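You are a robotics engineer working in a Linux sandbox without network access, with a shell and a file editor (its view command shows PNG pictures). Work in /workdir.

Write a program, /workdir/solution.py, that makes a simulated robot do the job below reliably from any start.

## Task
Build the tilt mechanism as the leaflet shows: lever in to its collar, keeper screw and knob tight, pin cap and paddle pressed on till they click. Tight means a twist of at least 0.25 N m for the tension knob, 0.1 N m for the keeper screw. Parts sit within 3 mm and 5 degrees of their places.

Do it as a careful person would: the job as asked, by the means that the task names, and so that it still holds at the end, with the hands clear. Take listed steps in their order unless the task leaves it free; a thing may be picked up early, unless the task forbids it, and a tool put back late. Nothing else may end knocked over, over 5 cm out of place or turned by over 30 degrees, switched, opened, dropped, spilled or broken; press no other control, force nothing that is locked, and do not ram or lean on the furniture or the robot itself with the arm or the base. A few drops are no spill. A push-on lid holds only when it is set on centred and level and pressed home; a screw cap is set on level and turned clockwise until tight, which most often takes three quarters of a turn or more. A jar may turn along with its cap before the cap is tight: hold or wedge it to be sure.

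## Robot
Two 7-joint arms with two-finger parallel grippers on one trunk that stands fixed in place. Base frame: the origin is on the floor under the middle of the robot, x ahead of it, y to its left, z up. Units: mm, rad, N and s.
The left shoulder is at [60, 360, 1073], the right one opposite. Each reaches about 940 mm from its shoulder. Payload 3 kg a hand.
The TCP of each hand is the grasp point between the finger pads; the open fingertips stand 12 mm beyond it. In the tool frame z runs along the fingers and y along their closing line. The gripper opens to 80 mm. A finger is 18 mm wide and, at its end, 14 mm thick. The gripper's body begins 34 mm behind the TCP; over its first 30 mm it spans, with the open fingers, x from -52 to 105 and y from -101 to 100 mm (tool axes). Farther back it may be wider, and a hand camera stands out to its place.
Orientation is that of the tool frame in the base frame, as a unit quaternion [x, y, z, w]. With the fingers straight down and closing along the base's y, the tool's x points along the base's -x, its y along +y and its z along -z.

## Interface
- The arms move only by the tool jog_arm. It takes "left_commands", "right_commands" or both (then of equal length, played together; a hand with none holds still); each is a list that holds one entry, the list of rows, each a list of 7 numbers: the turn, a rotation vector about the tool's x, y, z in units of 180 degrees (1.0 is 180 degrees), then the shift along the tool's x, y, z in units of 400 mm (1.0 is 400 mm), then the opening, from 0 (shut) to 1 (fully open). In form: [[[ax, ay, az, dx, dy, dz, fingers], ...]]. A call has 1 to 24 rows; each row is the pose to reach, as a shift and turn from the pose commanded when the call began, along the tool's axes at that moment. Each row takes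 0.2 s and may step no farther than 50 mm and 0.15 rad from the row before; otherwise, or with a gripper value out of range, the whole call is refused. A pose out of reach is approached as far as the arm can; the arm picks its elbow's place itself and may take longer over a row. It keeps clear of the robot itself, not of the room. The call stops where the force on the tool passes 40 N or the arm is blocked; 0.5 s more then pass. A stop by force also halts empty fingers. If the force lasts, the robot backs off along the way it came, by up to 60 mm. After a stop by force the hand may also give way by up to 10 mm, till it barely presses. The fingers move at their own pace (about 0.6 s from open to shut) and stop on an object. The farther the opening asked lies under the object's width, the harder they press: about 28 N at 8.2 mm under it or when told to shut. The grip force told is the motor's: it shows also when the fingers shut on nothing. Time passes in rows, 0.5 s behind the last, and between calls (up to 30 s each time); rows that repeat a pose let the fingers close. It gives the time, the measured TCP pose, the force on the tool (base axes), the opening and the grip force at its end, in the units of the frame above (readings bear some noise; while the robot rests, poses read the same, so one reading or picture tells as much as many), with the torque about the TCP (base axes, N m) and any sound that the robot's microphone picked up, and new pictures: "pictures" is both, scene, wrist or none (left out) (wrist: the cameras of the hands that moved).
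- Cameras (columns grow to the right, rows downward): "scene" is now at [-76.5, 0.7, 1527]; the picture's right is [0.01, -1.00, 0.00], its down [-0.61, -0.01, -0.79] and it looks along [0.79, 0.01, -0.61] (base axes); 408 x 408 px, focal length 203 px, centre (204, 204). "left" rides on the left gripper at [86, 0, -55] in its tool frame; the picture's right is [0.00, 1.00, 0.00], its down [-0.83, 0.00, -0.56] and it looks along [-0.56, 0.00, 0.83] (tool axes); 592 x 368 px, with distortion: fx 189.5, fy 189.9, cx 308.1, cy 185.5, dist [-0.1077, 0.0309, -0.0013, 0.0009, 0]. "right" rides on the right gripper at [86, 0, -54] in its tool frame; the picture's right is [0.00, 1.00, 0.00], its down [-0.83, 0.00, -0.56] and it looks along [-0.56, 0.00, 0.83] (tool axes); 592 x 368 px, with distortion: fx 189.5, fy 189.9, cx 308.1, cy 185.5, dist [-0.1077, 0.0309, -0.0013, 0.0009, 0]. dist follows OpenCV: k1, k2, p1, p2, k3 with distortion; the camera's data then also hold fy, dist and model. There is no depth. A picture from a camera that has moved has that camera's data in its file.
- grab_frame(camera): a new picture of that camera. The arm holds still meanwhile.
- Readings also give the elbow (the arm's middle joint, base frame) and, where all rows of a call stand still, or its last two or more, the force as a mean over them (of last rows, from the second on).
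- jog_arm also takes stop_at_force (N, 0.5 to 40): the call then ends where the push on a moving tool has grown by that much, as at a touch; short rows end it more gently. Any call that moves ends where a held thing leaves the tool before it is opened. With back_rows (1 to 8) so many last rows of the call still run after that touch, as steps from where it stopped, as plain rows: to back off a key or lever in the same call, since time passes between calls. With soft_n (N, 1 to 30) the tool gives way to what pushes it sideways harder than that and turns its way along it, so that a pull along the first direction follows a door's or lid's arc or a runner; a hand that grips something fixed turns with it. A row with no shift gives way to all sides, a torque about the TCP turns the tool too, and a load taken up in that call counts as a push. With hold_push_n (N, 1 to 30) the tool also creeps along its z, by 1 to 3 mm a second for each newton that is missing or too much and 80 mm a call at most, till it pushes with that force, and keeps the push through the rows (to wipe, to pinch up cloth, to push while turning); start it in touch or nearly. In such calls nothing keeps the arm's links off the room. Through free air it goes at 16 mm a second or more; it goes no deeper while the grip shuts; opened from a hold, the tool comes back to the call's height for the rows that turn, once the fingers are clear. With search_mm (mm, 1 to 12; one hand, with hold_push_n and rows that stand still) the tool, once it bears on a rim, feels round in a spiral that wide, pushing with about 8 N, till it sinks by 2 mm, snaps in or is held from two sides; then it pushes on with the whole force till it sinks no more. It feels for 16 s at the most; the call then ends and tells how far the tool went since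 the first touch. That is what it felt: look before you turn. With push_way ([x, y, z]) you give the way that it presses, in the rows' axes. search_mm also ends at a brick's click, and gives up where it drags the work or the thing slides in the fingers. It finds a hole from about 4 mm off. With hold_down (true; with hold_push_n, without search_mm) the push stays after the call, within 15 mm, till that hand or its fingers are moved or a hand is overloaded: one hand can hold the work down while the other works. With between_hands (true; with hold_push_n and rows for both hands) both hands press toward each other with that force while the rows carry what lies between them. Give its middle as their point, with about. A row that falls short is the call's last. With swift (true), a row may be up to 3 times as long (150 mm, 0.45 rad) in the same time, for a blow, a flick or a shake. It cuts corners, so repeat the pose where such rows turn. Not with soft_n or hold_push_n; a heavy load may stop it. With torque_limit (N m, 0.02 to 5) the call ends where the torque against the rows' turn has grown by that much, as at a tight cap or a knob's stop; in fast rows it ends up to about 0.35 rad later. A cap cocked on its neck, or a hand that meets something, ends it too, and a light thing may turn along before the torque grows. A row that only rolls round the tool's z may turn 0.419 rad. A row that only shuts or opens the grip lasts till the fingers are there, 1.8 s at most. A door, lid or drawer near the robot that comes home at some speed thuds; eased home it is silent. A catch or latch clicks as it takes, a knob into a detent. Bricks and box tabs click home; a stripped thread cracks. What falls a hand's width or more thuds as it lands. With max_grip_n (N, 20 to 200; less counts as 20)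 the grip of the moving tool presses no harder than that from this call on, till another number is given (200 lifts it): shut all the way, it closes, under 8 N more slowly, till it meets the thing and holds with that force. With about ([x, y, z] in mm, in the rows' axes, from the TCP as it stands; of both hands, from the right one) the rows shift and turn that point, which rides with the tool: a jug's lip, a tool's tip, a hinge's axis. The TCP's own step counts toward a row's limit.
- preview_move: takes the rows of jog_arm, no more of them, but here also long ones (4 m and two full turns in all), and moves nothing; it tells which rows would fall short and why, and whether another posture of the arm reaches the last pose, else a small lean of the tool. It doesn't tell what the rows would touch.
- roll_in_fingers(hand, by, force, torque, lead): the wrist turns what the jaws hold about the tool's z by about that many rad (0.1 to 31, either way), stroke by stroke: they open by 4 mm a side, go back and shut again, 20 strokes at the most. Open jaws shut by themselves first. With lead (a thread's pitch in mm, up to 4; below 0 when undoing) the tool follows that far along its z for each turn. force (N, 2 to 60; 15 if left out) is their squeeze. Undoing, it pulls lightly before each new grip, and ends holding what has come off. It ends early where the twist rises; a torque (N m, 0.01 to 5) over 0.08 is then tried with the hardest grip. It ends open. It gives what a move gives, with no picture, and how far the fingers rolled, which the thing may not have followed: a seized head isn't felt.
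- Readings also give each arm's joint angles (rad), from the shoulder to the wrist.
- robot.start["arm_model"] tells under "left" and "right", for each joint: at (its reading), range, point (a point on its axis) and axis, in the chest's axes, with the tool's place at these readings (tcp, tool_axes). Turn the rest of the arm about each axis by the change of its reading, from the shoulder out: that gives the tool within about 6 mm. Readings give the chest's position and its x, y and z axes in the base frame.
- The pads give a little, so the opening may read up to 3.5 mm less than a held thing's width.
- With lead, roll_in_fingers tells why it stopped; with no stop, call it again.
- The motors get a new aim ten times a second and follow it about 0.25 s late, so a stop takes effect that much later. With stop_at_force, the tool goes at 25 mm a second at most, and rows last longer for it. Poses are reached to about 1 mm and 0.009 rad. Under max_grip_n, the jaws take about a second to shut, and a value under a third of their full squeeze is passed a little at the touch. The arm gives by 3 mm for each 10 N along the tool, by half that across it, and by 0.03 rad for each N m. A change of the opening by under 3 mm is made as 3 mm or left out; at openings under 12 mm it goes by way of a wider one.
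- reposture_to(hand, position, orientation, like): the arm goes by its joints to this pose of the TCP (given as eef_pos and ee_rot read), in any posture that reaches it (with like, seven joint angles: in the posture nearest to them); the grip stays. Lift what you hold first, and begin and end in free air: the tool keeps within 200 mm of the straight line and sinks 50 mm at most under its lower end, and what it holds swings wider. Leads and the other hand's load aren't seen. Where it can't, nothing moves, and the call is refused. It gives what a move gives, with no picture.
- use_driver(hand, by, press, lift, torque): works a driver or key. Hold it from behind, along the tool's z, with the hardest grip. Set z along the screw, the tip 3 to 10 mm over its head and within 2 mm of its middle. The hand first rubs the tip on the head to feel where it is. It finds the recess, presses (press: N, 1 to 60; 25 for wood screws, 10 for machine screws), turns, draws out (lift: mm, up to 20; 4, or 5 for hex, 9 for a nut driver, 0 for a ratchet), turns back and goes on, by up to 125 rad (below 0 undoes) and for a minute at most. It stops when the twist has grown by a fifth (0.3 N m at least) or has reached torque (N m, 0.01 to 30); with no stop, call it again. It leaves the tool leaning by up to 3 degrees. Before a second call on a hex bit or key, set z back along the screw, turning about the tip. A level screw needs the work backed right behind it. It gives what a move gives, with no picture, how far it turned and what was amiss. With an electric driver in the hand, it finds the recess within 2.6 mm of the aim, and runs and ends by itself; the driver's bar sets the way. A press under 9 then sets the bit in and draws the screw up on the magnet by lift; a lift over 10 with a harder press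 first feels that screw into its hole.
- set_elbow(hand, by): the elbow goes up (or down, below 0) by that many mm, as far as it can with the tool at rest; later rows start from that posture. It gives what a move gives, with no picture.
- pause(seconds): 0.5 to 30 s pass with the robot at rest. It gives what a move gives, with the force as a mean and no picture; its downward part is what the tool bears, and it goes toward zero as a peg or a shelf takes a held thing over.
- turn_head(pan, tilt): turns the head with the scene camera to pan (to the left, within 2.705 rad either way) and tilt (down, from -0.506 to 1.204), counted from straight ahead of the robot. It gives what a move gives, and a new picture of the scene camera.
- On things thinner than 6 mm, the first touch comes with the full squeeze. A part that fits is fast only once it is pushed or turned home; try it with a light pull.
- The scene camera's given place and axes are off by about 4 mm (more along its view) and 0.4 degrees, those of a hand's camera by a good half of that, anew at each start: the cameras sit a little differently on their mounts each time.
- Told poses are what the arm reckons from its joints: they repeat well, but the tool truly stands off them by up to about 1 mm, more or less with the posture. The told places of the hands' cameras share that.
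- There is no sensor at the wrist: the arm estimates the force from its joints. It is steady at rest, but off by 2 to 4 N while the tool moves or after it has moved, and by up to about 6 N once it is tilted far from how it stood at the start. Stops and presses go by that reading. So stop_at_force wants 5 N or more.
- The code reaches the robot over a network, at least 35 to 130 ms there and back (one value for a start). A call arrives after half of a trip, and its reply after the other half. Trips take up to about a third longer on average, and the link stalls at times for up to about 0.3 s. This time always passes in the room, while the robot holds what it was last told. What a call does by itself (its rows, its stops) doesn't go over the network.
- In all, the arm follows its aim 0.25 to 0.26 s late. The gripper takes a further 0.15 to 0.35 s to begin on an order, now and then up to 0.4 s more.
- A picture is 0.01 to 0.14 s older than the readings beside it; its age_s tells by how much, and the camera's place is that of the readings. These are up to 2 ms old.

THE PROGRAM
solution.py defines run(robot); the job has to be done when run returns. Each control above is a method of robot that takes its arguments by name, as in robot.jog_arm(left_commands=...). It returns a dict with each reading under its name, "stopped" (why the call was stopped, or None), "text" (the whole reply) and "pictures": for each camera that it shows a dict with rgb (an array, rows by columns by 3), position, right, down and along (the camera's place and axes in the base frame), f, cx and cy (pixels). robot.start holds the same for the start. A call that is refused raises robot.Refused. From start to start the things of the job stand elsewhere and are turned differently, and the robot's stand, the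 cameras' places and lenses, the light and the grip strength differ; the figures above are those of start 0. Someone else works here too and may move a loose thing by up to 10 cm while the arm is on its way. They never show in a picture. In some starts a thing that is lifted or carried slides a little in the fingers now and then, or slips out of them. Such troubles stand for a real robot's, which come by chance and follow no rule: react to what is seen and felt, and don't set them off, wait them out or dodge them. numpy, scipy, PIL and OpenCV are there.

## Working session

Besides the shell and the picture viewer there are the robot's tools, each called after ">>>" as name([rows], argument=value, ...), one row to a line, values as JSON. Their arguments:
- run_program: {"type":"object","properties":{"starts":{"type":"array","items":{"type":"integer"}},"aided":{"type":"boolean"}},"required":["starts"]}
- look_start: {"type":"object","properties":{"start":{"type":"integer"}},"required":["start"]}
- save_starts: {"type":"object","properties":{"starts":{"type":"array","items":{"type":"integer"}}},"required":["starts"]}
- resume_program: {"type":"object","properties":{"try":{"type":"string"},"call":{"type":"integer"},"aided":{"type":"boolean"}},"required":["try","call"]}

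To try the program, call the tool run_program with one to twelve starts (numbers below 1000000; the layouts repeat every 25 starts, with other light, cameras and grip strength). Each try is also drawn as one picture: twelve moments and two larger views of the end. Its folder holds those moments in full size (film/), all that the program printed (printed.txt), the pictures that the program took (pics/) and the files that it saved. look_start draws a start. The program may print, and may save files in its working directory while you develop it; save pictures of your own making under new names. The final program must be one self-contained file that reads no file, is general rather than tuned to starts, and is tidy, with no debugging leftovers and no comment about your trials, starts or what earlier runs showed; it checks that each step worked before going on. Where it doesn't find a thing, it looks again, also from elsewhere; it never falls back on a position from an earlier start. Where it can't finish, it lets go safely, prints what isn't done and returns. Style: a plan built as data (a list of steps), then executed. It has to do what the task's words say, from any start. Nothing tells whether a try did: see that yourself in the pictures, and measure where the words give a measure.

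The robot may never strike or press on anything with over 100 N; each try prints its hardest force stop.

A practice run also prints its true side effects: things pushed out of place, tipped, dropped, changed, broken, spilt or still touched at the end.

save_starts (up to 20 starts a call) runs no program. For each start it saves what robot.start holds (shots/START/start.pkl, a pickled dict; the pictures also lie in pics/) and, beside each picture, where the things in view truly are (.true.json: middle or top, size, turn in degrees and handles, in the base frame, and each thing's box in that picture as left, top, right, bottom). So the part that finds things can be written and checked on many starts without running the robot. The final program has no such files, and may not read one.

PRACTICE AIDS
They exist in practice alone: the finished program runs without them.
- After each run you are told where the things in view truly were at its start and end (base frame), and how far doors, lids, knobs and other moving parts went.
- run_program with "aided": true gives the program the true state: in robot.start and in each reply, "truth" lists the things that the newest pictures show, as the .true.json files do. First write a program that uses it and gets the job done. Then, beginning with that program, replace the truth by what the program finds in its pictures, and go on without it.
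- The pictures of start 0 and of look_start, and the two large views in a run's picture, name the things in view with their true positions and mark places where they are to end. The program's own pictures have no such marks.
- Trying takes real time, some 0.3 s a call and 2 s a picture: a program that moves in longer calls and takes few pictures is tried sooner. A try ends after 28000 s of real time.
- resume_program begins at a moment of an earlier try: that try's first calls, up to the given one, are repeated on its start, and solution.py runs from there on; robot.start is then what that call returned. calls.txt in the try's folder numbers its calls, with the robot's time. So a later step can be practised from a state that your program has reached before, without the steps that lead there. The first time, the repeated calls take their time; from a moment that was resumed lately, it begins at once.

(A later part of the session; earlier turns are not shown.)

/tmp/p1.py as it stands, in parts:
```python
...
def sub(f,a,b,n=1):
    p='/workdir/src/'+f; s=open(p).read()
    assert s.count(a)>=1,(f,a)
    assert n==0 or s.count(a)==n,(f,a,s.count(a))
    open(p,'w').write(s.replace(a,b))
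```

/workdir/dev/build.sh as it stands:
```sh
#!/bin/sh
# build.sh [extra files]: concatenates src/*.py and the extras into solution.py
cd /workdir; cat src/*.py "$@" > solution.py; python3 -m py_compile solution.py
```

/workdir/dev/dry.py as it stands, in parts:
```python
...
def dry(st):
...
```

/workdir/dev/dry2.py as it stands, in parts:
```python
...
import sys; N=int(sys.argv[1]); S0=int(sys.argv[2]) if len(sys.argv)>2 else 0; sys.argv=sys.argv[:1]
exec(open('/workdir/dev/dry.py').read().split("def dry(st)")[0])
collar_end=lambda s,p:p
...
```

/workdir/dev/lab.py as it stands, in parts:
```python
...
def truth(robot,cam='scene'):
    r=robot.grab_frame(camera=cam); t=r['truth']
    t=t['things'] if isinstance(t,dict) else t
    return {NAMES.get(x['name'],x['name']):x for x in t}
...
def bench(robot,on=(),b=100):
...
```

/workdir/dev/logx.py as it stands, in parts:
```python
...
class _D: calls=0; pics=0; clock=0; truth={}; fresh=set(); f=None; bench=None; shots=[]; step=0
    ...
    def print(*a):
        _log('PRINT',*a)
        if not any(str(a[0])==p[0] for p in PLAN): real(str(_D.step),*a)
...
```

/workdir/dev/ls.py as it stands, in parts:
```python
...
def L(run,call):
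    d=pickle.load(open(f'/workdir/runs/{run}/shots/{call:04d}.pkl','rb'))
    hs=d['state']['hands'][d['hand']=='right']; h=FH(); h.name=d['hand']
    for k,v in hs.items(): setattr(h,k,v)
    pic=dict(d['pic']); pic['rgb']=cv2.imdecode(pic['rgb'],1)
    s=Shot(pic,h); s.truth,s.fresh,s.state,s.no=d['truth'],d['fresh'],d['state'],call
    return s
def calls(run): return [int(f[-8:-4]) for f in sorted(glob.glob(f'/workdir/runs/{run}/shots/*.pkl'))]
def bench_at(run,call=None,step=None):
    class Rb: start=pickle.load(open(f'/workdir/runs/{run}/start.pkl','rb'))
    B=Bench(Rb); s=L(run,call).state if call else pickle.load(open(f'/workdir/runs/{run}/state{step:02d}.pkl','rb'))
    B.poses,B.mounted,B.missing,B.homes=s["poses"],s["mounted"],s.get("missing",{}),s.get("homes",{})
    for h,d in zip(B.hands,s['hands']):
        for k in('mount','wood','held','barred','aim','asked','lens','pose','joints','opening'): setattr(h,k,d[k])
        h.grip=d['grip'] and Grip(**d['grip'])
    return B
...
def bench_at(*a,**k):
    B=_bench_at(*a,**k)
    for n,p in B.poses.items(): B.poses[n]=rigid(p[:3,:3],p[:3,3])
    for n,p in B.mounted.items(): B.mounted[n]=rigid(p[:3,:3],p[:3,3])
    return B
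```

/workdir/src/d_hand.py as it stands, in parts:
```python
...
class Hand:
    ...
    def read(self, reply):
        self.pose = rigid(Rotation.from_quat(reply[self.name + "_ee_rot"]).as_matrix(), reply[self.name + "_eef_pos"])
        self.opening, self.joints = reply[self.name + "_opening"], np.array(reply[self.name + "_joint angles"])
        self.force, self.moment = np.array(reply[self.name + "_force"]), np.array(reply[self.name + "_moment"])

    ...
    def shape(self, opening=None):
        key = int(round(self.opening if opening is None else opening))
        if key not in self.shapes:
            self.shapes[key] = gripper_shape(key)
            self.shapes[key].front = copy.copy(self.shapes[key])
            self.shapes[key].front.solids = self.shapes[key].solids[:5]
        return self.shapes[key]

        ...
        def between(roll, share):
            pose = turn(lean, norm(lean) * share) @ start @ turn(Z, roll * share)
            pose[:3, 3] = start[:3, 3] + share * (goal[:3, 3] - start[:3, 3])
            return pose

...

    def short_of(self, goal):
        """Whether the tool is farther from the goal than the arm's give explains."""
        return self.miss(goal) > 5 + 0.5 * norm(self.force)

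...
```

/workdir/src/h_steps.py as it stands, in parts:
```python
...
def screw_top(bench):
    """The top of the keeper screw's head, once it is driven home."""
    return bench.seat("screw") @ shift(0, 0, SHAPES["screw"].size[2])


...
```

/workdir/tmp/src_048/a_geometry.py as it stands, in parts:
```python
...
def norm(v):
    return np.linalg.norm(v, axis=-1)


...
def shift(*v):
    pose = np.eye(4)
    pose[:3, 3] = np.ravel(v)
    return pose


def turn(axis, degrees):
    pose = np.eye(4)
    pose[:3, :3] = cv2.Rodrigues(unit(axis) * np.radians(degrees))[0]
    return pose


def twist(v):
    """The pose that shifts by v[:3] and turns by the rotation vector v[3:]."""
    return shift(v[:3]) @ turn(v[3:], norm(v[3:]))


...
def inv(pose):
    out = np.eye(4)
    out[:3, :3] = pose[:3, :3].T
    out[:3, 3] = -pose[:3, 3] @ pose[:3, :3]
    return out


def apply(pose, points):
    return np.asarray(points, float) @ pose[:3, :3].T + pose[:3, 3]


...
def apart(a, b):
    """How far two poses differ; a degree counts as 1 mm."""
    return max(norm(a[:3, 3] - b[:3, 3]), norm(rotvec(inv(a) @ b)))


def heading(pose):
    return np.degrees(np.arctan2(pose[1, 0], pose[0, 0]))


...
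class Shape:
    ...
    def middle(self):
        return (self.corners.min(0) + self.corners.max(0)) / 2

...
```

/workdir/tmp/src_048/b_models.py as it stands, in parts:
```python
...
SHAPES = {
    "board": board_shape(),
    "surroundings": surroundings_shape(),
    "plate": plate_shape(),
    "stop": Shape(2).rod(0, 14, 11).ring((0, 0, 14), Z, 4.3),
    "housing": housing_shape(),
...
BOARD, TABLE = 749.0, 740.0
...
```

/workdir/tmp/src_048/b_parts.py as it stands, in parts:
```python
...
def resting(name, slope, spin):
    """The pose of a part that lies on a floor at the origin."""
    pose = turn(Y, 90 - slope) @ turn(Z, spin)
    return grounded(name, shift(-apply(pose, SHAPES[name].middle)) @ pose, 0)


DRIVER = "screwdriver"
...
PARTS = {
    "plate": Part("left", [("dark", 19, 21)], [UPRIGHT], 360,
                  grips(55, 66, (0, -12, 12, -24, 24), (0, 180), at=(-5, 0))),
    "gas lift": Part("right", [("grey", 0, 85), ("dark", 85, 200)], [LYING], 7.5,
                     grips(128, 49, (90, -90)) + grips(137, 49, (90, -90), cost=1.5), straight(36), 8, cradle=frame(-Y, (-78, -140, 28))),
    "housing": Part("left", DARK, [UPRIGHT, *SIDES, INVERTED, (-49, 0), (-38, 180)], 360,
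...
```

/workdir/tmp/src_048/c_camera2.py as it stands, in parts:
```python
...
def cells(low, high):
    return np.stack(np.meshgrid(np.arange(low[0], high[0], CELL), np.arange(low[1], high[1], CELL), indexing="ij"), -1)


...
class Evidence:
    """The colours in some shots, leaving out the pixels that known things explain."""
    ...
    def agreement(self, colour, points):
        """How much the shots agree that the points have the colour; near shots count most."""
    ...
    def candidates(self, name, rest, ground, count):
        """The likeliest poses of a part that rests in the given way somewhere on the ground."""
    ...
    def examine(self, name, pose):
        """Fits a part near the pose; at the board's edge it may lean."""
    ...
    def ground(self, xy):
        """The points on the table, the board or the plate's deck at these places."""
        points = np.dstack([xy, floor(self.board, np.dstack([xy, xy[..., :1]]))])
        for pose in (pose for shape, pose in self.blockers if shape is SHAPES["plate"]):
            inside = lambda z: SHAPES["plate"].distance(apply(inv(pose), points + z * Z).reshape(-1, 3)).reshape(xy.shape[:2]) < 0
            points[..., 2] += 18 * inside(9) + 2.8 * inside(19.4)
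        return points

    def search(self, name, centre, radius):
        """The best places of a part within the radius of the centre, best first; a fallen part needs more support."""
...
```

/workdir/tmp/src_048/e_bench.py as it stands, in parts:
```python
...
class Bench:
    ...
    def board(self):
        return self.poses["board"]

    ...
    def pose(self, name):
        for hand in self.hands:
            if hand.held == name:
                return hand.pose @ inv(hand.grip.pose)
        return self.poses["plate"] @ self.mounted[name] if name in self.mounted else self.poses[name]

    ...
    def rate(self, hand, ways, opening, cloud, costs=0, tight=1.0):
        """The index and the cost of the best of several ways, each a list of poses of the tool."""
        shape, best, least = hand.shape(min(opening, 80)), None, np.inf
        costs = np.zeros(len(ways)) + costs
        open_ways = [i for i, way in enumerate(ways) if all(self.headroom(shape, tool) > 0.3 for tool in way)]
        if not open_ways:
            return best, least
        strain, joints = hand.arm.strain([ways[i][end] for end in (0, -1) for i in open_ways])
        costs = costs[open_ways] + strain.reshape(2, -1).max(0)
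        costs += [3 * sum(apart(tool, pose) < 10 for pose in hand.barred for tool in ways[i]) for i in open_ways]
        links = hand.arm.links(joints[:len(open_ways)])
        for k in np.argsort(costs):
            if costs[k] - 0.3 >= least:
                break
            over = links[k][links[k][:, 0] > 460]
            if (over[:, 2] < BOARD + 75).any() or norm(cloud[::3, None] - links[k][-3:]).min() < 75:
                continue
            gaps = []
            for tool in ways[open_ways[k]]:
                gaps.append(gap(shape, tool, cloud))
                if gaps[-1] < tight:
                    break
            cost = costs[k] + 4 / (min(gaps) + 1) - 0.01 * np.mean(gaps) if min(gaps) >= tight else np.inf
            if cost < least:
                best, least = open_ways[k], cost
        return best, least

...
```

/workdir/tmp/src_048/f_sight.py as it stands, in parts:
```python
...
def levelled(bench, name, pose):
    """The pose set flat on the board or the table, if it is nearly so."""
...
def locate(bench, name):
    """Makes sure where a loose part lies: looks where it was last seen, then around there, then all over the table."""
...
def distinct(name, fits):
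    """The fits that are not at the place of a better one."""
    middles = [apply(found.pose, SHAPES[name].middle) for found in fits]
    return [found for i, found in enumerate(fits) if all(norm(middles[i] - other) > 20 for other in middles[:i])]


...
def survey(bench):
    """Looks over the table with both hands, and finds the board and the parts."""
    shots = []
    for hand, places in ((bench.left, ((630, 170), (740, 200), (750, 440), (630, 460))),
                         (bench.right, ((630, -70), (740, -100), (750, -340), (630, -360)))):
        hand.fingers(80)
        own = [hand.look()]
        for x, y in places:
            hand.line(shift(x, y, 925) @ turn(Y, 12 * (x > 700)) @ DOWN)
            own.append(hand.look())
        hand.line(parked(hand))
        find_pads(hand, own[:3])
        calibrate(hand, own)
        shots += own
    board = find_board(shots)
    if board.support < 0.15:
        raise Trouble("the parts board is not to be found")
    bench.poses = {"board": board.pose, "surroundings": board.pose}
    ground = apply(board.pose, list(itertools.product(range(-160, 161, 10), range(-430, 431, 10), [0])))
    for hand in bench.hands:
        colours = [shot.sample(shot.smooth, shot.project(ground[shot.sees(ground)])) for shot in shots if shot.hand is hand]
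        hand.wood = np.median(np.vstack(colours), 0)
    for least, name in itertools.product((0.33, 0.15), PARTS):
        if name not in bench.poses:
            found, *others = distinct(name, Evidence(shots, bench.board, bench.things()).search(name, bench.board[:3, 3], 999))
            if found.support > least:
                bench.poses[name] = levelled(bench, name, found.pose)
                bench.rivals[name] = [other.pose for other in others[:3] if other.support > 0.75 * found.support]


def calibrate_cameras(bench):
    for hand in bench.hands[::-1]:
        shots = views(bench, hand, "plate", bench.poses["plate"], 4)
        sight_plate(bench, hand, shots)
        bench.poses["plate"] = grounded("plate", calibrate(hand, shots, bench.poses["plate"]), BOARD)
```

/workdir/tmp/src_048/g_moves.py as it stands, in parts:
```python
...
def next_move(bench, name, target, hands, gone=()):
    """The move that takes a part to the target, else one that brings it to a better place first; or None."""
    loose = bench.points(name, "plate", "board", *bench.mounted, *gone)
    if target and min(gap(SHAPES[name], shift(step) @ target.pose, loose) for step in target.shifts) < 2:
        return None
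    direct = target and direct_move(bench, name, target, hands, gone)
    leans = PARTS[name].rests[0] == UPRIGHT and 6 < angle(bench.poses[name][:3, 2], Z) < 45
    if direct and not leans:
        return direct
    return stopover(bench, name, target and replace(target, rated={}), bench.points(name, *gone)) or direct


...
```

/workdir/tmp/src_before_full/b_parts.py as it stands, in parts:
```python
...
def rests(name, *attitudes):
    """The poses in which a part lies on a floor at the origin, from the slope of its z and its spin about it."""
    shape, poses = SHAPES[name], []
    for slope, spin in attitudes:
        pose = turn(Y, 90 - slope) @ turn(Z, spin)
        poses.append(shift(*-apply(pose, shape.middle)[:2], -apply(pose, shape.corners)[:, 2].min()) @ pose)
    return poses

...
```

```bash
cd /workdir; cat src/c_camera2.py
```

```text
# ---------------------------------------------------------------- finding things

CELL = 2.5


def ramp(value, low, high):
    return np.clip((value - low) / (high - low), 0, 1)


def cells(low, high):
    return np.stack(np.meshgrid(np.arange(low[0], high[0], CELL), np.arange(low[1], high[1], CELL), indexing="ij"), -1)


def beyond(board, points):
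    """How far the points lie outside the board's outline."""
    return (np.abs(apply(inv(board), points)[..., :2]) - (175, 450)).max(-1)


def floor(board, points, margin=0):
    """The height of the board or the table under the points."""
    return np.where(beyond(board, points) < margin, BOARD, TABLE)


def gleam(shot, pose, moves):
    """How much brighter the head of a lying screw shows than what is next to it, for each move in the picture."""
    if abs(pose[2, 2]) > 0.9:
        return 5
    spots = np.array([(-4.8, 0, 13.2), (-2.3, 0, 9), (-2, 4.2, 13.4), (-2, -4.2, 13.4)])
    tones = shot.sample(shot.tone, shot.project(apply(frame(pose[:3, 2], pose[:3, 3]), spots)) + moves)
    return 10 * np.tanh(3 * (tones[..., 0] - tones[..., 1:].max(-1)))


class Evidence:
    """The colours in some shots, leaving out the pixels that known things explain."""

    def __init__(self, shots, board=None, blockers=()):
        self.shots, self.board, self.blockers, self.layers = shots, board, blockers, {}

    def colours(self, shot, colour):
        """For each pixel how much it looks like the colour, measured against the board's wood, and if it counts."""
        height, width = shot.rgb.shape[:2]
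        spread = lambda values: cv2.resize(np.float32(values).reshape(height // 4, width // 4), (width, height))
        eye, rays = shot.camera[:3, 3], shot.rays(np.mgrid[1.5:width:4, 1.5:height:4].T.reshape(-1, 2))
        counts = shot.sees(eye + 1000 * rays, () if colour == "orange" else self.blockers, 3)  # nothing but the cap is orange
        red, green, blue = np.moveaxis(np.log((shot.smooth + 10) / (shot.hand.wood + 10)), 2, 0)
        if colour == "wood":
            return np.dstack([ramp(red - blue, -0.3, -0.15) * ramp(green, -0.9, -0.6), spread(counts) ** 2])
        behind = eye + rays * (TABLE - eye[2]) / np.minimum(rays[:, 2:], -0.01)
        table = spread((apply(inv(self.board), behind)[:, :2] > (-218, -595)).all(1)) * (blue - red < 0.75)
        behind = eye + rays * (BOARD - eye[2]) / np.minimum(rays[:, 2:], -0.01)
        bare = np.uint8(np.where((table > 0.5) | (colour == "speck"), shot.rgb[..., 2], shot.hand.wood[2]))
        around = np.log((cv2.medianBlur(bare, 17 if colour == "speck" else 125) + 10.0) / (shot.hand.wood[2] + 10))
        on_board = spread(beyond(self.board, behind)) < -3
        grey = ramp(blue - red, 0.05, 0.22) * np.maximum(on_board, ramp(around - blue, 0.1, 0.3))
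        plain = ramp(green - red, -0.3, -0.1)
        like = {"grey": np.maximum(grey, ramp(-green, 0.6, 1)) * plain,
                "dark": np.maximum(grey * ramp(-green, 0, 0.3), ramp(-green, 0.5, 0.9)) * plain,
                "speck": np.maximum(grey * on_board, ramp(np.abs(around - blue), 0.05, 0.25)) * ramp(green - red, -0.08, -0.02),
                "red": ramp(red + blue - 2 * green, 0.3, 0.6),
                "orange": ramp(red - blue, 0.25, 0.55) * ramp(green - blue, 0, 0.15)}[colour]
        return np.dstack([like, spread(counts) ** 2 * table])

    def agreement(self, colour, points):
        """How much the shots agree that the points have the colour; near shots count most."""
        if colour not in self.layers:
            self.layers[colour] = [np.float32(self.colours(shot, colour)) for shot in self.shots]
        total = weights = 0
        for shot, layers in zip(self.shots, self.layers[colour]):
            values = shot.sample(layers, shot.project(points))
            weight = values[..., 1] * (300 / np.maximum(norm(points - shot.camera[:3, 3]), 200)) ** 3
            total, weights = total + weight * values[..., 0], weights + weight
        return np.float32(total / (weights + 0.15))

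    def painted(self, name, pose):
        """How well the inside of a part at this pose has the part's colours."""
        shares = []
        for colour, low, high in PARTS[name].paints:
            points = SHAPES[name].between(low, high)
            shares.append(self.agreement(colour, apply(pose, 0.8 * points + 0.2 * points.mean(0))).mean())
        return np.mean(shares)

    def candidates(self, name, rest, ground, count):
        """The likeliest poses of a part that rests in the given way somewhere on the ground."""
        shape = SHAPES[name]
        radius = (norm(apply(rest, shape.corners)[:, :2]).max() // CELL + 4) * CELL
        around = cells((-radius, -radius), (radius + 1, radius + 1))
        headings = np.zeros(1) if PARTS[name].spin < 180 and abs(rest[2, 2]) > 0.99 else np.arange(0, 360, 7.5 if radius > 70 else 20)
        slices = []
        for colour, low, high in PARTS[name].paints:
            heights = apply(rest, shape.between(low, high))[:, 2]
            for share in (0.03, 0.48, 0.95) if np.ptp(heights) > 12 and abs(rest[2, 2]) > 0.9 else (0.48,):
                height = heights.min() + share * np.ptp(heights)
                points = np.dstack([around, around[..., :1] * 0 + height]).reshape(-1, 3)
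                slices.append((self.agreement(colour, ground + height * Z) ** 2, points, low, high))
        scores = np.zeros((len(headings), *ground.shape[:2]), np.float32)
        for score, yaw in zip(scores, headings):
            local = [(apply(inv(turn(Z, yaw) @ rest), points), low, high) for _, points, low, high in slices]
            away = np.array([np.max([shape.distance(p), low - p[:, 2], p[:, 2] - high], 0) for p, low, high in local])
            inside, halo = away < 0.3, (away > 2) & (away < 7)
            for (seen, *_), kernel in zip(slices, inside / inside.sum() - 0.7 * halo / halo.sum()):
                score += cv2.filter2D(seen, -1, np.float32(kernel).reshape(around.shape[:2]), borderType=cv2.BORDER_CONSTANT)
        index = np.indices(scores.shape, sparse=True)
        for _ in range(count):
            k, i, j = np.unravel_index(scores.argmax(), scores.shape)
            yield shift(ground[i, j]) @ turn(Z, headings[k]) @ rest
            alike = np.abs((headings - headings[k] + 180) % 360 - 180) < 50
            scores[alike[index[0]] & (np.hypot(index[1] - i, index[2] - j) * CELL < max(0.55 * radius, 10))] = -9

    def weigh(self, name, found, least=0):
        """Lets a fit's support count the part's colours too."""
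        found.support *= max(ramp(self.painted(name, found.pose), -0.1, 0.6), least) * ramp(found.count, 0, 30)
        return found

    def overlap(self, name, pose):
        """How deep a part at this pose would reach into the known things."""
        points = apply(pose, SHAPES[name].cloud)
        return -min(shape.distance(apply(inv(at), points)).min() for shape, at in self.blockers)

    def nearest(self, point, count):
        return sorted(self.shots, key=lambda s: norm(s.camera[:3, 3] - point) + 999 * ~s.sees(point[None], self.blockers)[0])[:count]

    def scan_screw(self, centre, radius, poses):
        """The screw is too small and shiny to be drawn onto its edges, so its poses are tried all around the centre."""
        ground = centre + np.moveaxis(np.mgrid[-radius:radius + 1, -radius:radius + 1, :1], 0, -1)[:, :, 0]
        ground[..., 2] = floor(self.board, ground)
        origin, shots = ground.mean((0, 1)), self.nearest(centre, 3)
        scores = np.zeros((len(poses), *ground.shape[:2]), np.float32)
        for shot in shots:
            moves = (shot.project(ground + 4 * Z) - shot.project(origin + 4 * Z))[:, :, None]
            for score, pose in zip(scores, shift(origin) @ poses):
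                own = np.float32(shot.along_edges(SHAPES["screw"], pose, moves) + gleam(shot, pose, moves))
                score += cv2.GaussianBlur(own + cv2.dilate(own, None), (0, 0), 0.6) / 2 / len(shots)
        k, i, j = np.unravel_index(scores.argmax(), scores.shape)
        best = shift(ground[i, j]) @ poses[k]
        room = min(shape.distance(apply(inv(pose), ground[i, j][None] + 4 * Z))[0] for shape, pose in self.blockers)
        return Fit(best, scores.max() / 60 * ramp(self.painted("screw", best), 0, 0.25) * ramp(room, -20, 14), 0)

    def refit(self, name, pose):
        """Fits a part that should be very near the pose."""
        middle = apply(pose, SHAPES[name].middle)
        if name == "screw":
            return self.scan_screw(middle, 3, [grounded(name, shift(-middle) @ pose, 0)])
        return self.weigh(name, fit(SHAPES[name], pose, self.shots, (2, 2, 0.1, 0.1, 0.1, 2), blockers=self.blockers), 0.3)

    def examine(self, name, pose):
        """Fits a part near the pose; at the board's edge it may lean."""
        shape, middle = SHAPES[name], apply(pose, SHAPES[name].middle)
        if name == "screw":
            lying = [turn(Z, yaw) @ resting(name, *PARTS[name].rests[0]) for yaw in range(0, 360, 15)]
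            return self.scan_screw(middle, 8, lying + [resting(name, *INVERTED)])
        outside = beyond(self.board, apply(pose, shape.corners))
        poses, slack = [pose], (4, 4, 0.5, 0.3, 0.3, 8)
        if outside.min() < 2 and outside.max() > -2 and shape.size.max() < 100:
            out = unit([beyond(self.board, middle + axis) - beyond(self.board, middle) for axis in np.eye(3)])
            edge = (middle - out * beyond(self.board, middle)) * (1, 1, 0) + BOARD * Z
            poses.append(about(grounded(name, pose, BOARD), edge, turn(np.cross(Z, out), 19)))
            slack = (4, 4, 3, 8, 8, 8)
        reaches = (6, 4, 3, 2, 1.5) if shape.size.max() > 30 else (3, 2, 1.5, 1.5)
        fits = [fit(shape, pose, self.nearest(middle, 4), slack, reaches, self.blockers) for pose in poses]
        return self.weigh(name, max(fits, key=lambda f: f.support))

    def loosen(self, name, pose):
        """Fits a part that may lean, perch or have slid: tries from poses scattered around the best one so far."""
        shape, chance, best = SHAPES[name], np.random.default_rng(0), Fit(pose, 0, 0)
        spread = np.r_[2 + shape.size / 12, [min(400 / shape.size.max(), 12)] * 3]
        for _ in range(90):
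            centre = best.pose @ shift(shape.middle)
            start = centre @ twist(chance.normal(0, spread) * (chance.random(6) < 0.45) * bool(best.support)) @ inv(centre) @ best.pose
            found = self.weigh(name, fit(shape, start, self.shots, (4, 4, 4, 8, 8, 8), blockers=self.blockers))
            corners = apply(found.pose, shape.corners)
            if found.support > best.support and (corners[:, 2] - floor(self.board, corners, -2)).min() > -2.5:
                best = found
        return replace(best, support=0.7 * best.support)

    def ground(self, xy):
        """The points on the table, the board or the plate's deck at these places."""
        points = np.dstack([xy, floor(self.board, np.dstack([xy, xy[..., :1]]))])
        for pose in (pose for shape, pose in self.blockers if shape is SHAPES["plate"]):
            inside = lambda z: SHAPES["plate"].distance(apply(inv(pose), points + z * Z).reshape(-1, 3)).reshape(xy.shape[:2]) < 0
            points[..., 2] += 18 * inside(9) + 2.8 * inside(19.4)
        return points

    def search(self, name, centre, radius):
        """The best places of a part within the radius of the centre, best first; a fallen part needs more support."""
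        part, (x, y) = PARTS[name], self.board[:2, 3]
        low, high = np.maximum(centre[:2] - radius, (x - 225, y - 580)), np.minimum(centre[:2] + radius, (x + 195, y + 800))
        ground = self.ground(cells(np.minimum(low, high - 20), np.maximum(high, low + 20)))
        fits = [] if part.cradle is None else [self.examine(name, self.board @ part.cradle)]
        if not fits or fits[0].support < 0.4:
            for rest in part.rests:
                fallen = rest != part.rests[0] and name != "screw"
                if not fallen or max(found.support for found in fits) < 0.33:
                    poses = self.candidates(name, resting(name, *rest), ground, 12 if name == "screw" else 6)
                    for found in [self.examine(name, pose) for pose in poses]:
                        found.support *= (0.75 if fallen else 1) * (0.5 if self.overlap(name, found.pose) > 3.5 else 1)
                        fits.append(found)
        return sorted(fits, key=lambda f: -f.support)


def find_ring(shot, face, bright, dark):
    """Looks on a face, within 3 mm of its origin, for a bright and a dark circle of these radii: the contrast and the centre."""
    spots = np.moveaxis(np.mgrid[-3:3.1:0.25, -3:3.1:0.25, :1], 0, -1).reshape(-1, 1, 3)
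    circle = np.array([turn(Z, degrees)[:3, 0] for degrees in range(0, 360, 15)])
    tones = [shot.sample(shot.tone, shot.project(apply(face, spots + radius * circle))) for radius in (bright, dark)]
    contrast = np.sort(tones[0] - tones[1])[:, :len(circle) // 2].mean(1)
    return contrast.max(), spots[contrast.argmax(), 0]


def find_tip(shot, length):
    """The tip of the held screwdriver in the tool's frame, or None: the dark spot in which its shiny shaft ends."""
    tone = shot.smooth.mean(2)
    dark = cv2.GaussianBlur(np.log((cv2.medianBlur(np.uint8(tone), 15) + np.float32(15.5)) / (tone + 15)), (0, 0), 0.6)
    tips = np.array(list(itertools.product(np.arange(-25, 25, 0.25), np.arange(-15, 15, 0.25), [length])))
    at = lambda share, side=0: shot.sample(dark, shot.project(apply(shot.tool, tips * share + side * Y)), cv2.INTER_CUBIC)
    shaft = np.mean([np.minimum(at(share), 0.08) for share in np.arange(0.7, 0.96, 0.03)], 0)
    merit = at(0.99) + shaft - np.maximum(at(1.06), 0) - (at(0.99, 4.5) + at(0.99, -4.5)) / 2
    return tips[merit.argmax()] if merit.max() > 0.17 else None


def find_board(shots):
    xy = cells((450, -750), (1070, 850))
    ground = np.dstack([xy, np.full(xy.shape[:2], BOARD)])
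    wood = Evidence(shots).agreement("wood", ground)
    best = cv2.blur(wood, (int(900 / CELL), int(350 / CELL)), borderType=cv2.BORDER_CONSTANT).argmax()
    pose = shift(ground.reshape(-1, 3)[best])
    return fit(SHAPES["board"], pose, shots, (8, 8, 0, 0, 0, 2), (8, 6, 4, 3, 2, 1.5), axes=pose)
```

```bash
cd /workdir; export OMP_NUM_THREADS=1; cat > /tmp/a.py <<'E'
exec(open('/workdir/dev/ls.py').read())
ims=[]
for R in ['048_start43','048_start38','048_start39','048_start42','038_start30','038_start35','048_start37']:
    B=bench_at(R,step=1); cs=[c for c in calls(R) if c<=19]
    shots=[L(R,c) for c in cs]
    for s in shots:
        h=getattr(B,s.hand.name); s.hand.wood=h.wood; s.hand.mount=h.mount
    t=shots[-1].truth['screwdriver']; c=np.array(t['centre'],float)
    things=[(SHAPES[n],B.poses[n]) for n in ('board','surroundings','plate','gas lift','housing') if n in B.poses]
    ev=Evidence(shots,B.board,things)
    rest=resting(DRIVER,*PARTS[DRIVER].rests[0])
    out=[]
    for yaw in (t['yaw'],t['yaw']+180):
        p=shift(c[0],c[1],BOARD)@turn(Z,yaw)@rest
        f=ev.examine(DRIVER,p); 
        sh=[ev.agreement(col,apply(p,0.8*SHAPES[DRIVER].between(lo,hi)+0.2*SHAPES[DRIVER].between(lo,hi).mean(0))).mean() for col,lo,hi in PARTS[DRIVER].paints]
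        out.append('%.2f %s'%(f.support,np.round(sh,2).tolist()))
    x,y=B.board[:2,3]
    g=ev.ground(cells((x-225,y-580),(x+195,y+800)))
    cand=[(apply(p,SHAPES[DRIVER].middle)[:2]-c[:2]).round().tolist()+[round(heading(p@inv(rest))-t['yaw'])%360] for p in ev.candidates(DRIVER,rest,g,8)]
    print(R,c,t['yaw'],out,cand)
E
python3 /tmp/a.py
```

```text
048_start43 [ 835. -250.  764.] -90.0 ['0.03 [0.05999999865889549, 0.07999999821186066]', '0.46 [0.7099999785423279, 0.800000011920929]'] [[-80.0, 53.0, 7], [-57.0, -60.0, 195], [-155.0, 668.0, 158], [-100.0, 768.0, 322], [-77.0, 705.0, 262], [-192.0, 705.0, 98], [-160.0, 778.0, 15], [-112.0, 668.0, 210]]
048_start38 [ 836. -249.  764.] -90.0 ['0.05 [0.07000000029802322, 0.09000000357627869]', '0.51 [0.6700000166893005, 0.7900000214576721]'] [[-81.0, 54.0, 7], [39.0, 669.0, 278], [-59.0, -58.0, 195], [-74.0, 657.0, 98], [-44.0, 604.0, 150], [14.0, 707.0, 330], [11.0, 604.0, 218], [1.0, -1.0, 188]]
048_start39 [ 835. -250.  764.] -90.0 ['0.04 [0.07000000029802322, 0.09000000357627869]', '0.52 [0.7099999785423279, 0.7900000214576721]'] [[-81.0, 52.0, 7], [-58.0, -60.0, 195], [-71.0, 695.0, 308], [-156.0, 712.0, 30], [-121.0, 600.0, 188], [-61.0, 652.0, 255], [-181.0, 677.0, 82], [-161.0, 617.0, 135]]
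048_start42 [ 833. -262.  764.] -91.0 ['0.04 [0.05999999865889549, 0.11999999731779099]', '0.51 [0.7699999809265137, 0.7699999809265137]'] [[-81.0, 54.0, 8], [-59.0, -58.0, 196], [-49.0, 692.0, 308], [-141.0, 619.0, 128], [-39.0, 649.0, 256], [-151.0, 679.0, 76], [-99.0, 597.0, 188], [-114.0, 714.0, 8]]
038_start30 [ 839. -259.  764.] -91.0 ['0.04 [0.05999999865889549, 0.09000000357627869]', '0.42 [0.699999988079071, 0.7099999785423279]'] [[-80.0, 53.0, 8], [-57.0, -59.0, 196], [-17.0, 723.0, 293], [-125.0, 688.0, 106], [-82.0, 643.0, 158], [-27.0, 658.0, 241], [-122.0, 723.0, 53], [-52.0, 753.0, 346]]
038_start35 [ 835. -250.  764.] -90.0 ['0.05 [0.05999999865889549, 0.07000000029802322]', '0.49 [0.6700000166893005, 0.7799999713897705]'] [[-81.0, 52.0, 7], [-21.0, 669.0, 278], [-58.0, -61.0, 195], [-46.0, 704.0, 330], [-106.0, 602.0, 150], [-136.0, 662.0, 90], [-51.0, 602.0, 218], [-116.0, 699.0, 30]]
048_start37 [ 835. -200.  764.] -90.0 ['0.04 [0.1599999964237213, 0.10000000149011612]', '0.49 [0.7599999904632568, 0.8500000238418579]'] [[0.0, -3.0, 180], [-80.0, 50.0, 7], [-57.0, -63.0, 195], [-75.0, 720.0, 330], [-140.0, 622.0, 142], [-50.0, 685.0, 278], [-2.0, 107.0, 0], [-167.0, 677.0, 90]]
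```

```bash
cd /workdir; export OMP_NUM_THREADS=1; cat > dev/sv.py <<'E'
"""re-run the survey's search on logged pictures: python3 dev/sv.py RUN..."""
exec(open('/workdir/dev/ls.py').read())
for R in sys.argv[1:]:
    B=bench_at(R,step=1); cs=[c for c in calls(R) if c<=19]
    shots=[L(R,c) for c in cs]
    for s in shots:
        h=getattr(B,s.hand.name); s.hand.wood=h.wood; s.hand.mount=h.mount
    truth=shots[-1].truth
    B.poses={n:B.poses[n] for n in('board','surroundings')}; sup={}
    for least, name in itertools.product((0.33, 0.15), PARTS):
        if name not in B.poses:
            found, *others = distinct(name, Evidence(shots, B.board, B.things()).search(name, B.board[:3, 3], 999))
            sup[name]=found.support
            if found.support > least: B.poses[name] = levelled(B, name, found.pose)
    out=[]
    for n in PARTS:
        if n not in B.poses: out.append(f'{n} MISSING {sup[n]:.2f}')
        elif n in truth:
            e=norm(B.middle(n)-truth[n]['centre'])
            if e>9: out.append(f'{n} off {e:.0f} {sup[n]:.2f}')
    print(R,out,flush=True)
E
ls -d runs/0{31,32,38,48}_start* | sed 's,runs/,,' > /tmp/runs.txt; wc -l /tmp/runs.txt; grep "038\|048" /tmp/runs.txt | xargs -n 12 -P 2 python3 dev/sv.py
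```

```text
48 /tmp/runs.txt
048_start37 ['screw off 85 0.35']
038_start25 []
038_start26 []
048_start38 []
038_start27 []
048_start39 []
038_start28 []
048_start40 []
048_start41 []
038_start29 []
048_start42 []
038_start30 []
038_start31 []
048_start43 ['screwdriver MISSING 0.12']
038_start32 []
048_start44 []
048_start52 []
038_start33 ['plate off 14 0.26']
048_start53 []
038_start34 []
048_start54 []
038_start35 []
048_start59 []
038_start36 []
```

```bash
cd /workdir; export OMP_NUM_THREADS=1; cat > /tmp/e.py <<'E'
exec(open('/tmp/p1.py').read())
sub('c_camera2.py','''            for (seen, *_), kernel in zip(slices, inside / inside.sum() - 0.7 * halo / halo.sum()):
                score += cv2.filter2D(seen, -1, np.float32(kernel).reshape(around.shape[:2]), borderType=cv2.BORDER_CONSTANT)
''','''            kernels = np.float32(inside / inside.sum() - 0.7 * halo / halo.sum()).reshape(-1, *around.shape[:2])
            matches = [cv2.filter2D(seen, -1, kernel, borderType=cv2.BORDER_CONSTANT) for (seen, *_), kernel in zip(slices, kernels)]
            score += np.sum(matches, 0) + 8 * (name == DRIVER) * np.minimum(matches[0], matches[-1])
''')
E
cat /tmp/p1.py; python3 /tmp/e.py; python3 /tmp/a.py | cut -c1-20,110-250
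```

```text
import re
def sub(f,a,b,n=1):
    p='/workdir/src/'+f; s=open(p).read()
    assert s.count(a)>=1,(f,a)
    assert n==0 or s.count(a)==n,(f,a,s.count(a))
    open(p,'w').write(s.replace(a,b))
048_start43 [ 835. -423279, 0.800000011920929]'] [[3.0, 0.0, 188], [0.0, 103.0, 0], [10.0, 20.0, 292], [-15.0, 5.0, 135], [15.0, 95.0, 308], [-80.0, 53.0, 7], [-
048_start38 [ 836. -893005, 0.7900000214576721]'] [[1.0, 2.0, 188], [-1.0, 102.0, 0], [-29.0, 479.0, 135], [9.0, 19.0, 292], [11.0, 97.0, 308], [-16.0, 4.0, 135]
048_start39 [ 835. -423279, 0.7900000214576721]'] [[2.0, -0.0, 188], [-1.0, 102.0, 0], [9.0, 20.0, 292], [12.0, 97.0, 308], [-16.0, 5.0, 135], [-81.0, 52.0, 7], 
048_start42 [ 833. -265137, 0.7699999809265137]'] [[1.0, 2.0, 181], [6.0, 102.0, 354], [11.0, 19.0, 293], [16.0, 94.0, 301], [14.0, 12.0, 234], [-16.0, 12.0, 128
038_start30 [ 839. -79071, 0.7099999785423279]'] [[3.0, 1.0, 188], [3.0, 101.0, 1], [10.0, 18.0, 293], [15.0, 96.0, 308], [-12.0, 3.0, 136], [-80.0, 53.0, 8], [-
038_start35 [ 835. -893005, 0.7799999713897705]'] [[2.0, 2.0, 188], [-1.0, 102.0, 0], [9.0, 19.0, 292], [12.0, 97.0, 308], [-16.0, 4.0, 135], [-81.0, 52.0, 7], [
048_start37 [ 835. -32568, 0.8500000238418579]'] [[0.0, -3.0, 180], [0.0, 105.0, 0], [13.0, 15.0, 292], [15.0, 97.0, 308], [-80.0, 50.0, 7], [-57.0, -63.0, 195],
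```

```bash
cd /workdir; export OMP_NUM_THREADS=1; cat > /tmp/e.py <<'E'
exec(open('/tmp/p1.py').read())
sub('c_camera2.py','''            score += np.sum(matches, 0) + 8 * (name == DRIVER) * np.minimum(matches[0], matches[-1])
''','''            score += np.sum(matches, 0) + 8 * (len(PARTS[name].paints) > 1) * np.min(matches, 0)  # both colours have to show
''')
sub('e_bench.py','''        costs += [3 * sum(apart(tool, pose) < 10 for pose in hand.barred for tool in ways[i]) for i in open_ways]
''','''        costs += [3 * sum(map(hand.failures, ways[i])) for i in open_ways]
''')
sub('d_hand.py','''    def short_of(self, goal):''','''    def failures(self, goal):
        return sum(apart(goal, pose) < 10 for pose in self.barred)

    def short_of(self, goal):''')
sub('g_moves.py','''    if direct and not leans:
''','''    if direct and not leans and direct.hand.failures(direct.source @ direct.grip.pose) < 2:
''')
E
python3 /tmp/e.py; grep -n "^import\|^from" src/*.py; grep -n "def apart" -A4 src/a_geometry.py; cat dev/dry.py
```

```text
src/a_geometry.py:7:import copy
src/a_geometry.py:8:import itertools
src/a_geometry.py:9:import re
src/a_geometry.py:10:from dataclasses import dataclass, field, replace
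src/a_geometry.py:11:from functools import cached_property
src/a_geometry.py:13:import cv2
src/a_geometry.py:14:import numpy as np
src/a_geometry.py:15:from scipy.spatial import cKDTree
src/a_geometry.py:16:from scipy.spatial.transform import Rotation
76:def apart(a, b):
77-    """How far two poses differ; a degree counts as 1 mm."""
78-    return max(norm(a[:3, 3] - b[:3, 3]), norm(rotvec(inv(a) @ b)))
79-
80-
"""dry run with an ideal robot and ideal sight: python3 dev/dry.py [-v] STARTS"""
exec(open('/workdir/dev/base.py').read())
V='-v' in sys.argv; SEED=int(os.environ.get('SEED',0))
class Mock:
    class Refused(Exception): pass
    def __init__(s,st):
        s.start=pickle.load(open(f'/workdir/shots/{st}/start.pkl','rb')); s.h={n:Hand(s,n) for n in('left','right')}
        s.t=s.n=s.pics=0; s.width={'left':0,'right':0}; s.both=0; s.drove=0; s.short=0
    def reply(s,stopped=None,text='',**more):
        r={'stopped':stopped,'text':text,'clock':s.t,'pictures':{},**more}; s.n+=1
        for n,h in s.h.items():
            r.update({n+'_eef_pos':h.pose[:3,3],n+'_ee_rot':Rotation.from_matrix(h.pose[:3,:3]).as_quat(),n+'_opening':h.opening,n+'_joint angles':h.joints,n+'_force':[0,0,0],n+'_moment':[0,0,0],n+'_grasp_force':0})
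        return r
    def jog_arm(s,left_commands=None,right_commands=None,**o):
        stopped=None; text=''
        for n,c in (('left',left_commands),('right',right_commands)):
            if not c: continue
            h=s.h[n]; base=last=h.pose; assert 1<=len(c[0])<=24; rows=c[0]
            if o.get('stop_at_force')==5 and h.opening<1: rows=rows[:5]; stopped='row %d touch'%len(rows)
            for k,row in enumerate(rows):
                row=np.array(row); p=base@twist(np.r_[row[3:6]*400,row[:3]*180])
                if n=='left' and o.get('stop_at_force')==5 and 28<h.opening<30 and s.B.left.held==DRIVER and p[2,3]-180<(810 if s.drove and norm(p[:2,3]-s.B.pose('screw')[:2,3])<20 else 749): stopped='row %d touch'%(k+1); break
                d=inv(last)@p; rv=rotvec(d)
                assert norm(d[:3,3])<=50.01 and norm(rv)<=8.59,(d,rv)
                s.t+=max(.2,norm(d[:3,3])/25) if 'stop_at_force' in o else .2
                q,ok=h.arm.solve(p[None],h.joints); h.joints=q[0]; last=p; h.pose=p if ok[0] else h.arm.forward(q)[0][0]; s.short+=not ok[0]
                if V and not ok[0]: print('  short',n,p[:3,3].round(),p[:3,2].round(2).tolist(),q[0].round(2).tolist(),round(apart(p,h.pose),1),[f.name for f in __import__('traceback').extract_stack()][3:-3])
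            if row[6]*80>h.opening+1: s.width[n]=s.width[n] if h.opening<1 else 0
            h.opening=max(row[6]*80,s.width[n])
        if left_commands and right_commands:
            s.both+=1; text='heard: snap' if s.both%4==3 else ''
        s.t+=.6; return s.reply(stopped,text)
    def grab_frame(s,camera):
        r=s.reply(); p=dict(s.start['pictures'][camera]); s.pics+=1
        c=s.h[camera].pose@s.h[camera].lens; p.update(position=c[:3,3],right=c[:3,0],down=c[:3,1],along=c[:3,2])
        r['pictures']={camera:p}; return r
    def roll_in_fingers(s,hand,**a):
        h=s.h[hand]; h.pose=h.pose@shift(0,0,7); s.t+=170; return s.reply('the twist rose',**{'fingers rolled':41})
    def reposture_to(s,hand,position,orientation,like):
        h=s.h[hand]; h.pose=rigid(Rotation.from_quat(orientation).as_matrix(),position); h.joints=np.array(like); s.t+=3; return s.reply()
    def use_driver(s,hand,**a):
        h=s.h[hand]; h.pose=h.pose@shift(0,0,8); s.drove=1; s.t+=145; return s.reply('the twist has grown',turned=38)
def fit(shape,pose,*a,**k): return Fit(pose,.7,200)
class Evidence:
    def __init__(s,*a): pass
    def weigh(s,n,f): return f
    def refit(s,n,p): return Fit(p,.7,200)
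    def examine(s,n,p):
        if n=='screw' and -.6<p[2,2]<0: p=shift(*apply(p,SHAPES[n].middle)[:2],float(floor(BOARDPOSE,p[:3,3])))@turn(Z,np.degrees(np.arctan2(p[1,2],p[0,2])))@resting(n,14,0)
        return Fit(p,.7,200)
    def search(s,*a): return []
calibrate=lambda h,s,p=None:p
def survey(b): b.poses['plate']=shift(790-b.poses['plate'][0,3],0,0)@b.poses['plate']
find_tip=lambda s,l:l*Z
open_end=lambda b,s,p:p
collar_end=lambda s,p:p
find_ring=lambda *a:(.3,np.zeros(3))
def dry(st):
    global pick,hand_over,BOARDPOSE
    M=Mock(st); B=M.B=Bench(M); log=[]; t0=time.time()
    B.poses=world(st,SEED); BOARDPOSE=B.board
    for h in B.hands: sethand(M.h[h.name],parked(h)); h.read(M.reply()); h.aim=h.pose
    _pick,_over=pick,hand_over
    def pick(b,m):
        i=PARTS[m.name].grips.index(m.grip) if m.grip in PARTS[m.name].grips else 999
        if V or i>1 or m.cost>6: log.append('%s:%s g%d c%.1f'%(m.name,m.hand.name[0],i,m.cost))
        f=m.hand.fingers
        def fingers(o):
            if o==m.grip.squeeze: M.width[m.hand.name]=m.grip.width
            f(o)
        m.hand.fingers=fingers
        try: _pick(b,m)
        finally: del m.hand.fingers
    def hand_over(b,g,c): M.width[g.other.name]=c[0].width; _over(b,g,c)
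    try:
        for title,action,*a in PLAN[1:]:
            t1,c1=time.time(),M.t
            try: action(B,*a)
            except Trouble as e:
                log.append('FAIL %s: %s'%(title,e)); pickle.dump((B.poses,B.mounted,[(h.pose,h.joints,h.held,h.grip,h.opening) for h in B.hands]),open(f'/workdir/tmp/dryfail{st}.pkl','wb'))
                if V: raise
                break
            if V: print('%-45s sim %4.0f cpu %4.1f'%(title,M.t-c1,time.time()-t1),log); log.clear()
    finally: pick,hand_over=_pick,_over
    print(st,'sim %.0f calls %d pics %d cpu %.0f short %d'%(M.t,M.n,M.pics,time.time()-t0,M.short),' | '.join(log),flush=True)
if __name__=='__main__':
    for st in [int(a) for a in sys.argv[1:] if a!='-v']: dry(st)
```

```bash
cd /workdir; export OMP_NUM_THREADS=1; cat > /tmp/e.py <<'E'
exec(open('/tmp/p1.py').read())
sub('a_geometry.py','''from dataclasses import''','''from contextlib import suppress
from dataclasses import''')
sub('f_sight.py','''if other.support > 0.75 * found.support]

''','''if other.support > 0.75 * found.support]
    for name in PARTS:
        if name not in bench.poses:
            with suppress(Trouble):  # it may yet show when its neighbours are gone
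                locate(bench, name)

''')
s=open('/workdir/dev/dry.py').read()
s=s.replace("n+'_moment':[0,0,0]","n+'_moment':[0,0,.5*(s.head<-2 and n=='left' and s.pushing)]")
s=s.replace("s.drove=0; s.short=0","s.head=4; s.pushing=0; s.short=0")
s=s.replace("(810 if s.drove and norm(p[:2,3]-s.B.pose('screw')[:2,3])<20 else 749)","(screw_top(s.B)[2,3]+s.head if norm(p[:2,3]-s.B.pose('screw')[:2,3])<20 else 749)")
s=s.replace("assert norm(d[:3,3])<=50.01 and norm(rv)<=8.59,(d,rv)","""k3=3 if o.get('swift') else 1; assert norm(d[:3,3])<=50.01*k3 and norm(rv)<=8.59*k3,(d,rv)
                s.pushing='hold_push_n' in o
                if s.pushing and n=='left' and s.B.left.held==DRIVER and norm(p[:2,3]-s.B.pose('screw')[:2,3])<20: s.head-=rv[2]/360; p[2,3]=screw_top(s.B)[2,3]+s.head+180""")
s=s.replace("last=p; h.pose","last=base@twist(np.r_[row[3:6]*400,row[:3]*180]); h.pose")
open('/workdir/dev/dry.py','w').write(s)
E
python3 /tmp/e.py; time python3 dev/dry.py -v 0 2>&1 | tail -40 | cut -c1-200; cat dev/dryall.sh
```

```text
bring the plate within reach of both hands    sim   29 cpu  1.0 ['plate:l g0 c-0.0']
calibrate the hand cameras on the plate       sim   34 cpu  2.3 []
set the rubber stop on its peg                sim   39 cpu  1.7 ['stop:l g0 c1.3']
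lower the housing between the cheeks          sim   40 cpu  1.5 ['housing:l g11 c2.7']
push the pivot pin through                    sim   51 cpu  1.5 ['pin:l g1 c3.2']
press the pin cap on                          sim   92 cpu  2.9 ['cap:r g0 c2.4']
set the spring over the stud                  sim   45 cpu  1.8 ['spring:l g0 c0.3']
set the sleeve over the spring                sim   73 cpu  3.4 ['sleeve:l g0 c-0.2', 'sleeve:l g0 c0.3']
lay the washer on the spring                  sim   39 cpu  1.7 ['washer:l g0 c1.7']
screw the tension knob on tight               sim  202 cpu  1.4 ['knob:l g0 c-0.0']
push the lever in to its collar               sim   49 cpu  1.7 ['lever:r g0 c0.7']
set the keeper over the lever                 sim   45 cpu  1.5 ['keeper:r g0 c2.3']
set the keeper screw in its hole              sim  112 cpu  4.0 ['screw:r g999 c6.0', 'screw:r g0 c1.0']
tighten the keeper screw                      sim  260 cpu  2.2 ['screwdriver:r g0 c0.5']
put the screwdriver back                      sim   42 cpu  1.0 []
press the paddle on                           sim   83 cpu  2.4 ['paddle:r g2 c1.5']
stand the gas lift in the socket              sim   45 cpu  2.3 ['gas lift:r g0 c0.8']
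take the hands away                           sim    6 cpu  0.1 []
0 sim 1288 calls 591 pics 124 cpu 34 short 0 
cd /workdir; export OMP_NUM_THREADS=1 OPENBLAS_NUM_THREADS=1
echo ${@:-$(seq 0 19)} | tr ' ' '\n' | xargs -P2 -n1 python3 dev/dry.py 2>&1 | sed 's/ calls [0-9]*//; s/ short 0//; s/ | paddle:r g[12] c[0-9.]*//; s/pin:l g2 c[0-9.]*//' | sort -n
real	0m35.534s
user	0m35.350s
sys	0m0.166s
```

```bash
cd /workdir; ls tmp/cfg.json 2>/dev/null; sh dev/build.sh dev/logx.py; rm -rf tmp/src_058; cp -r src tmp/src_058
```

```text
(no output)
```

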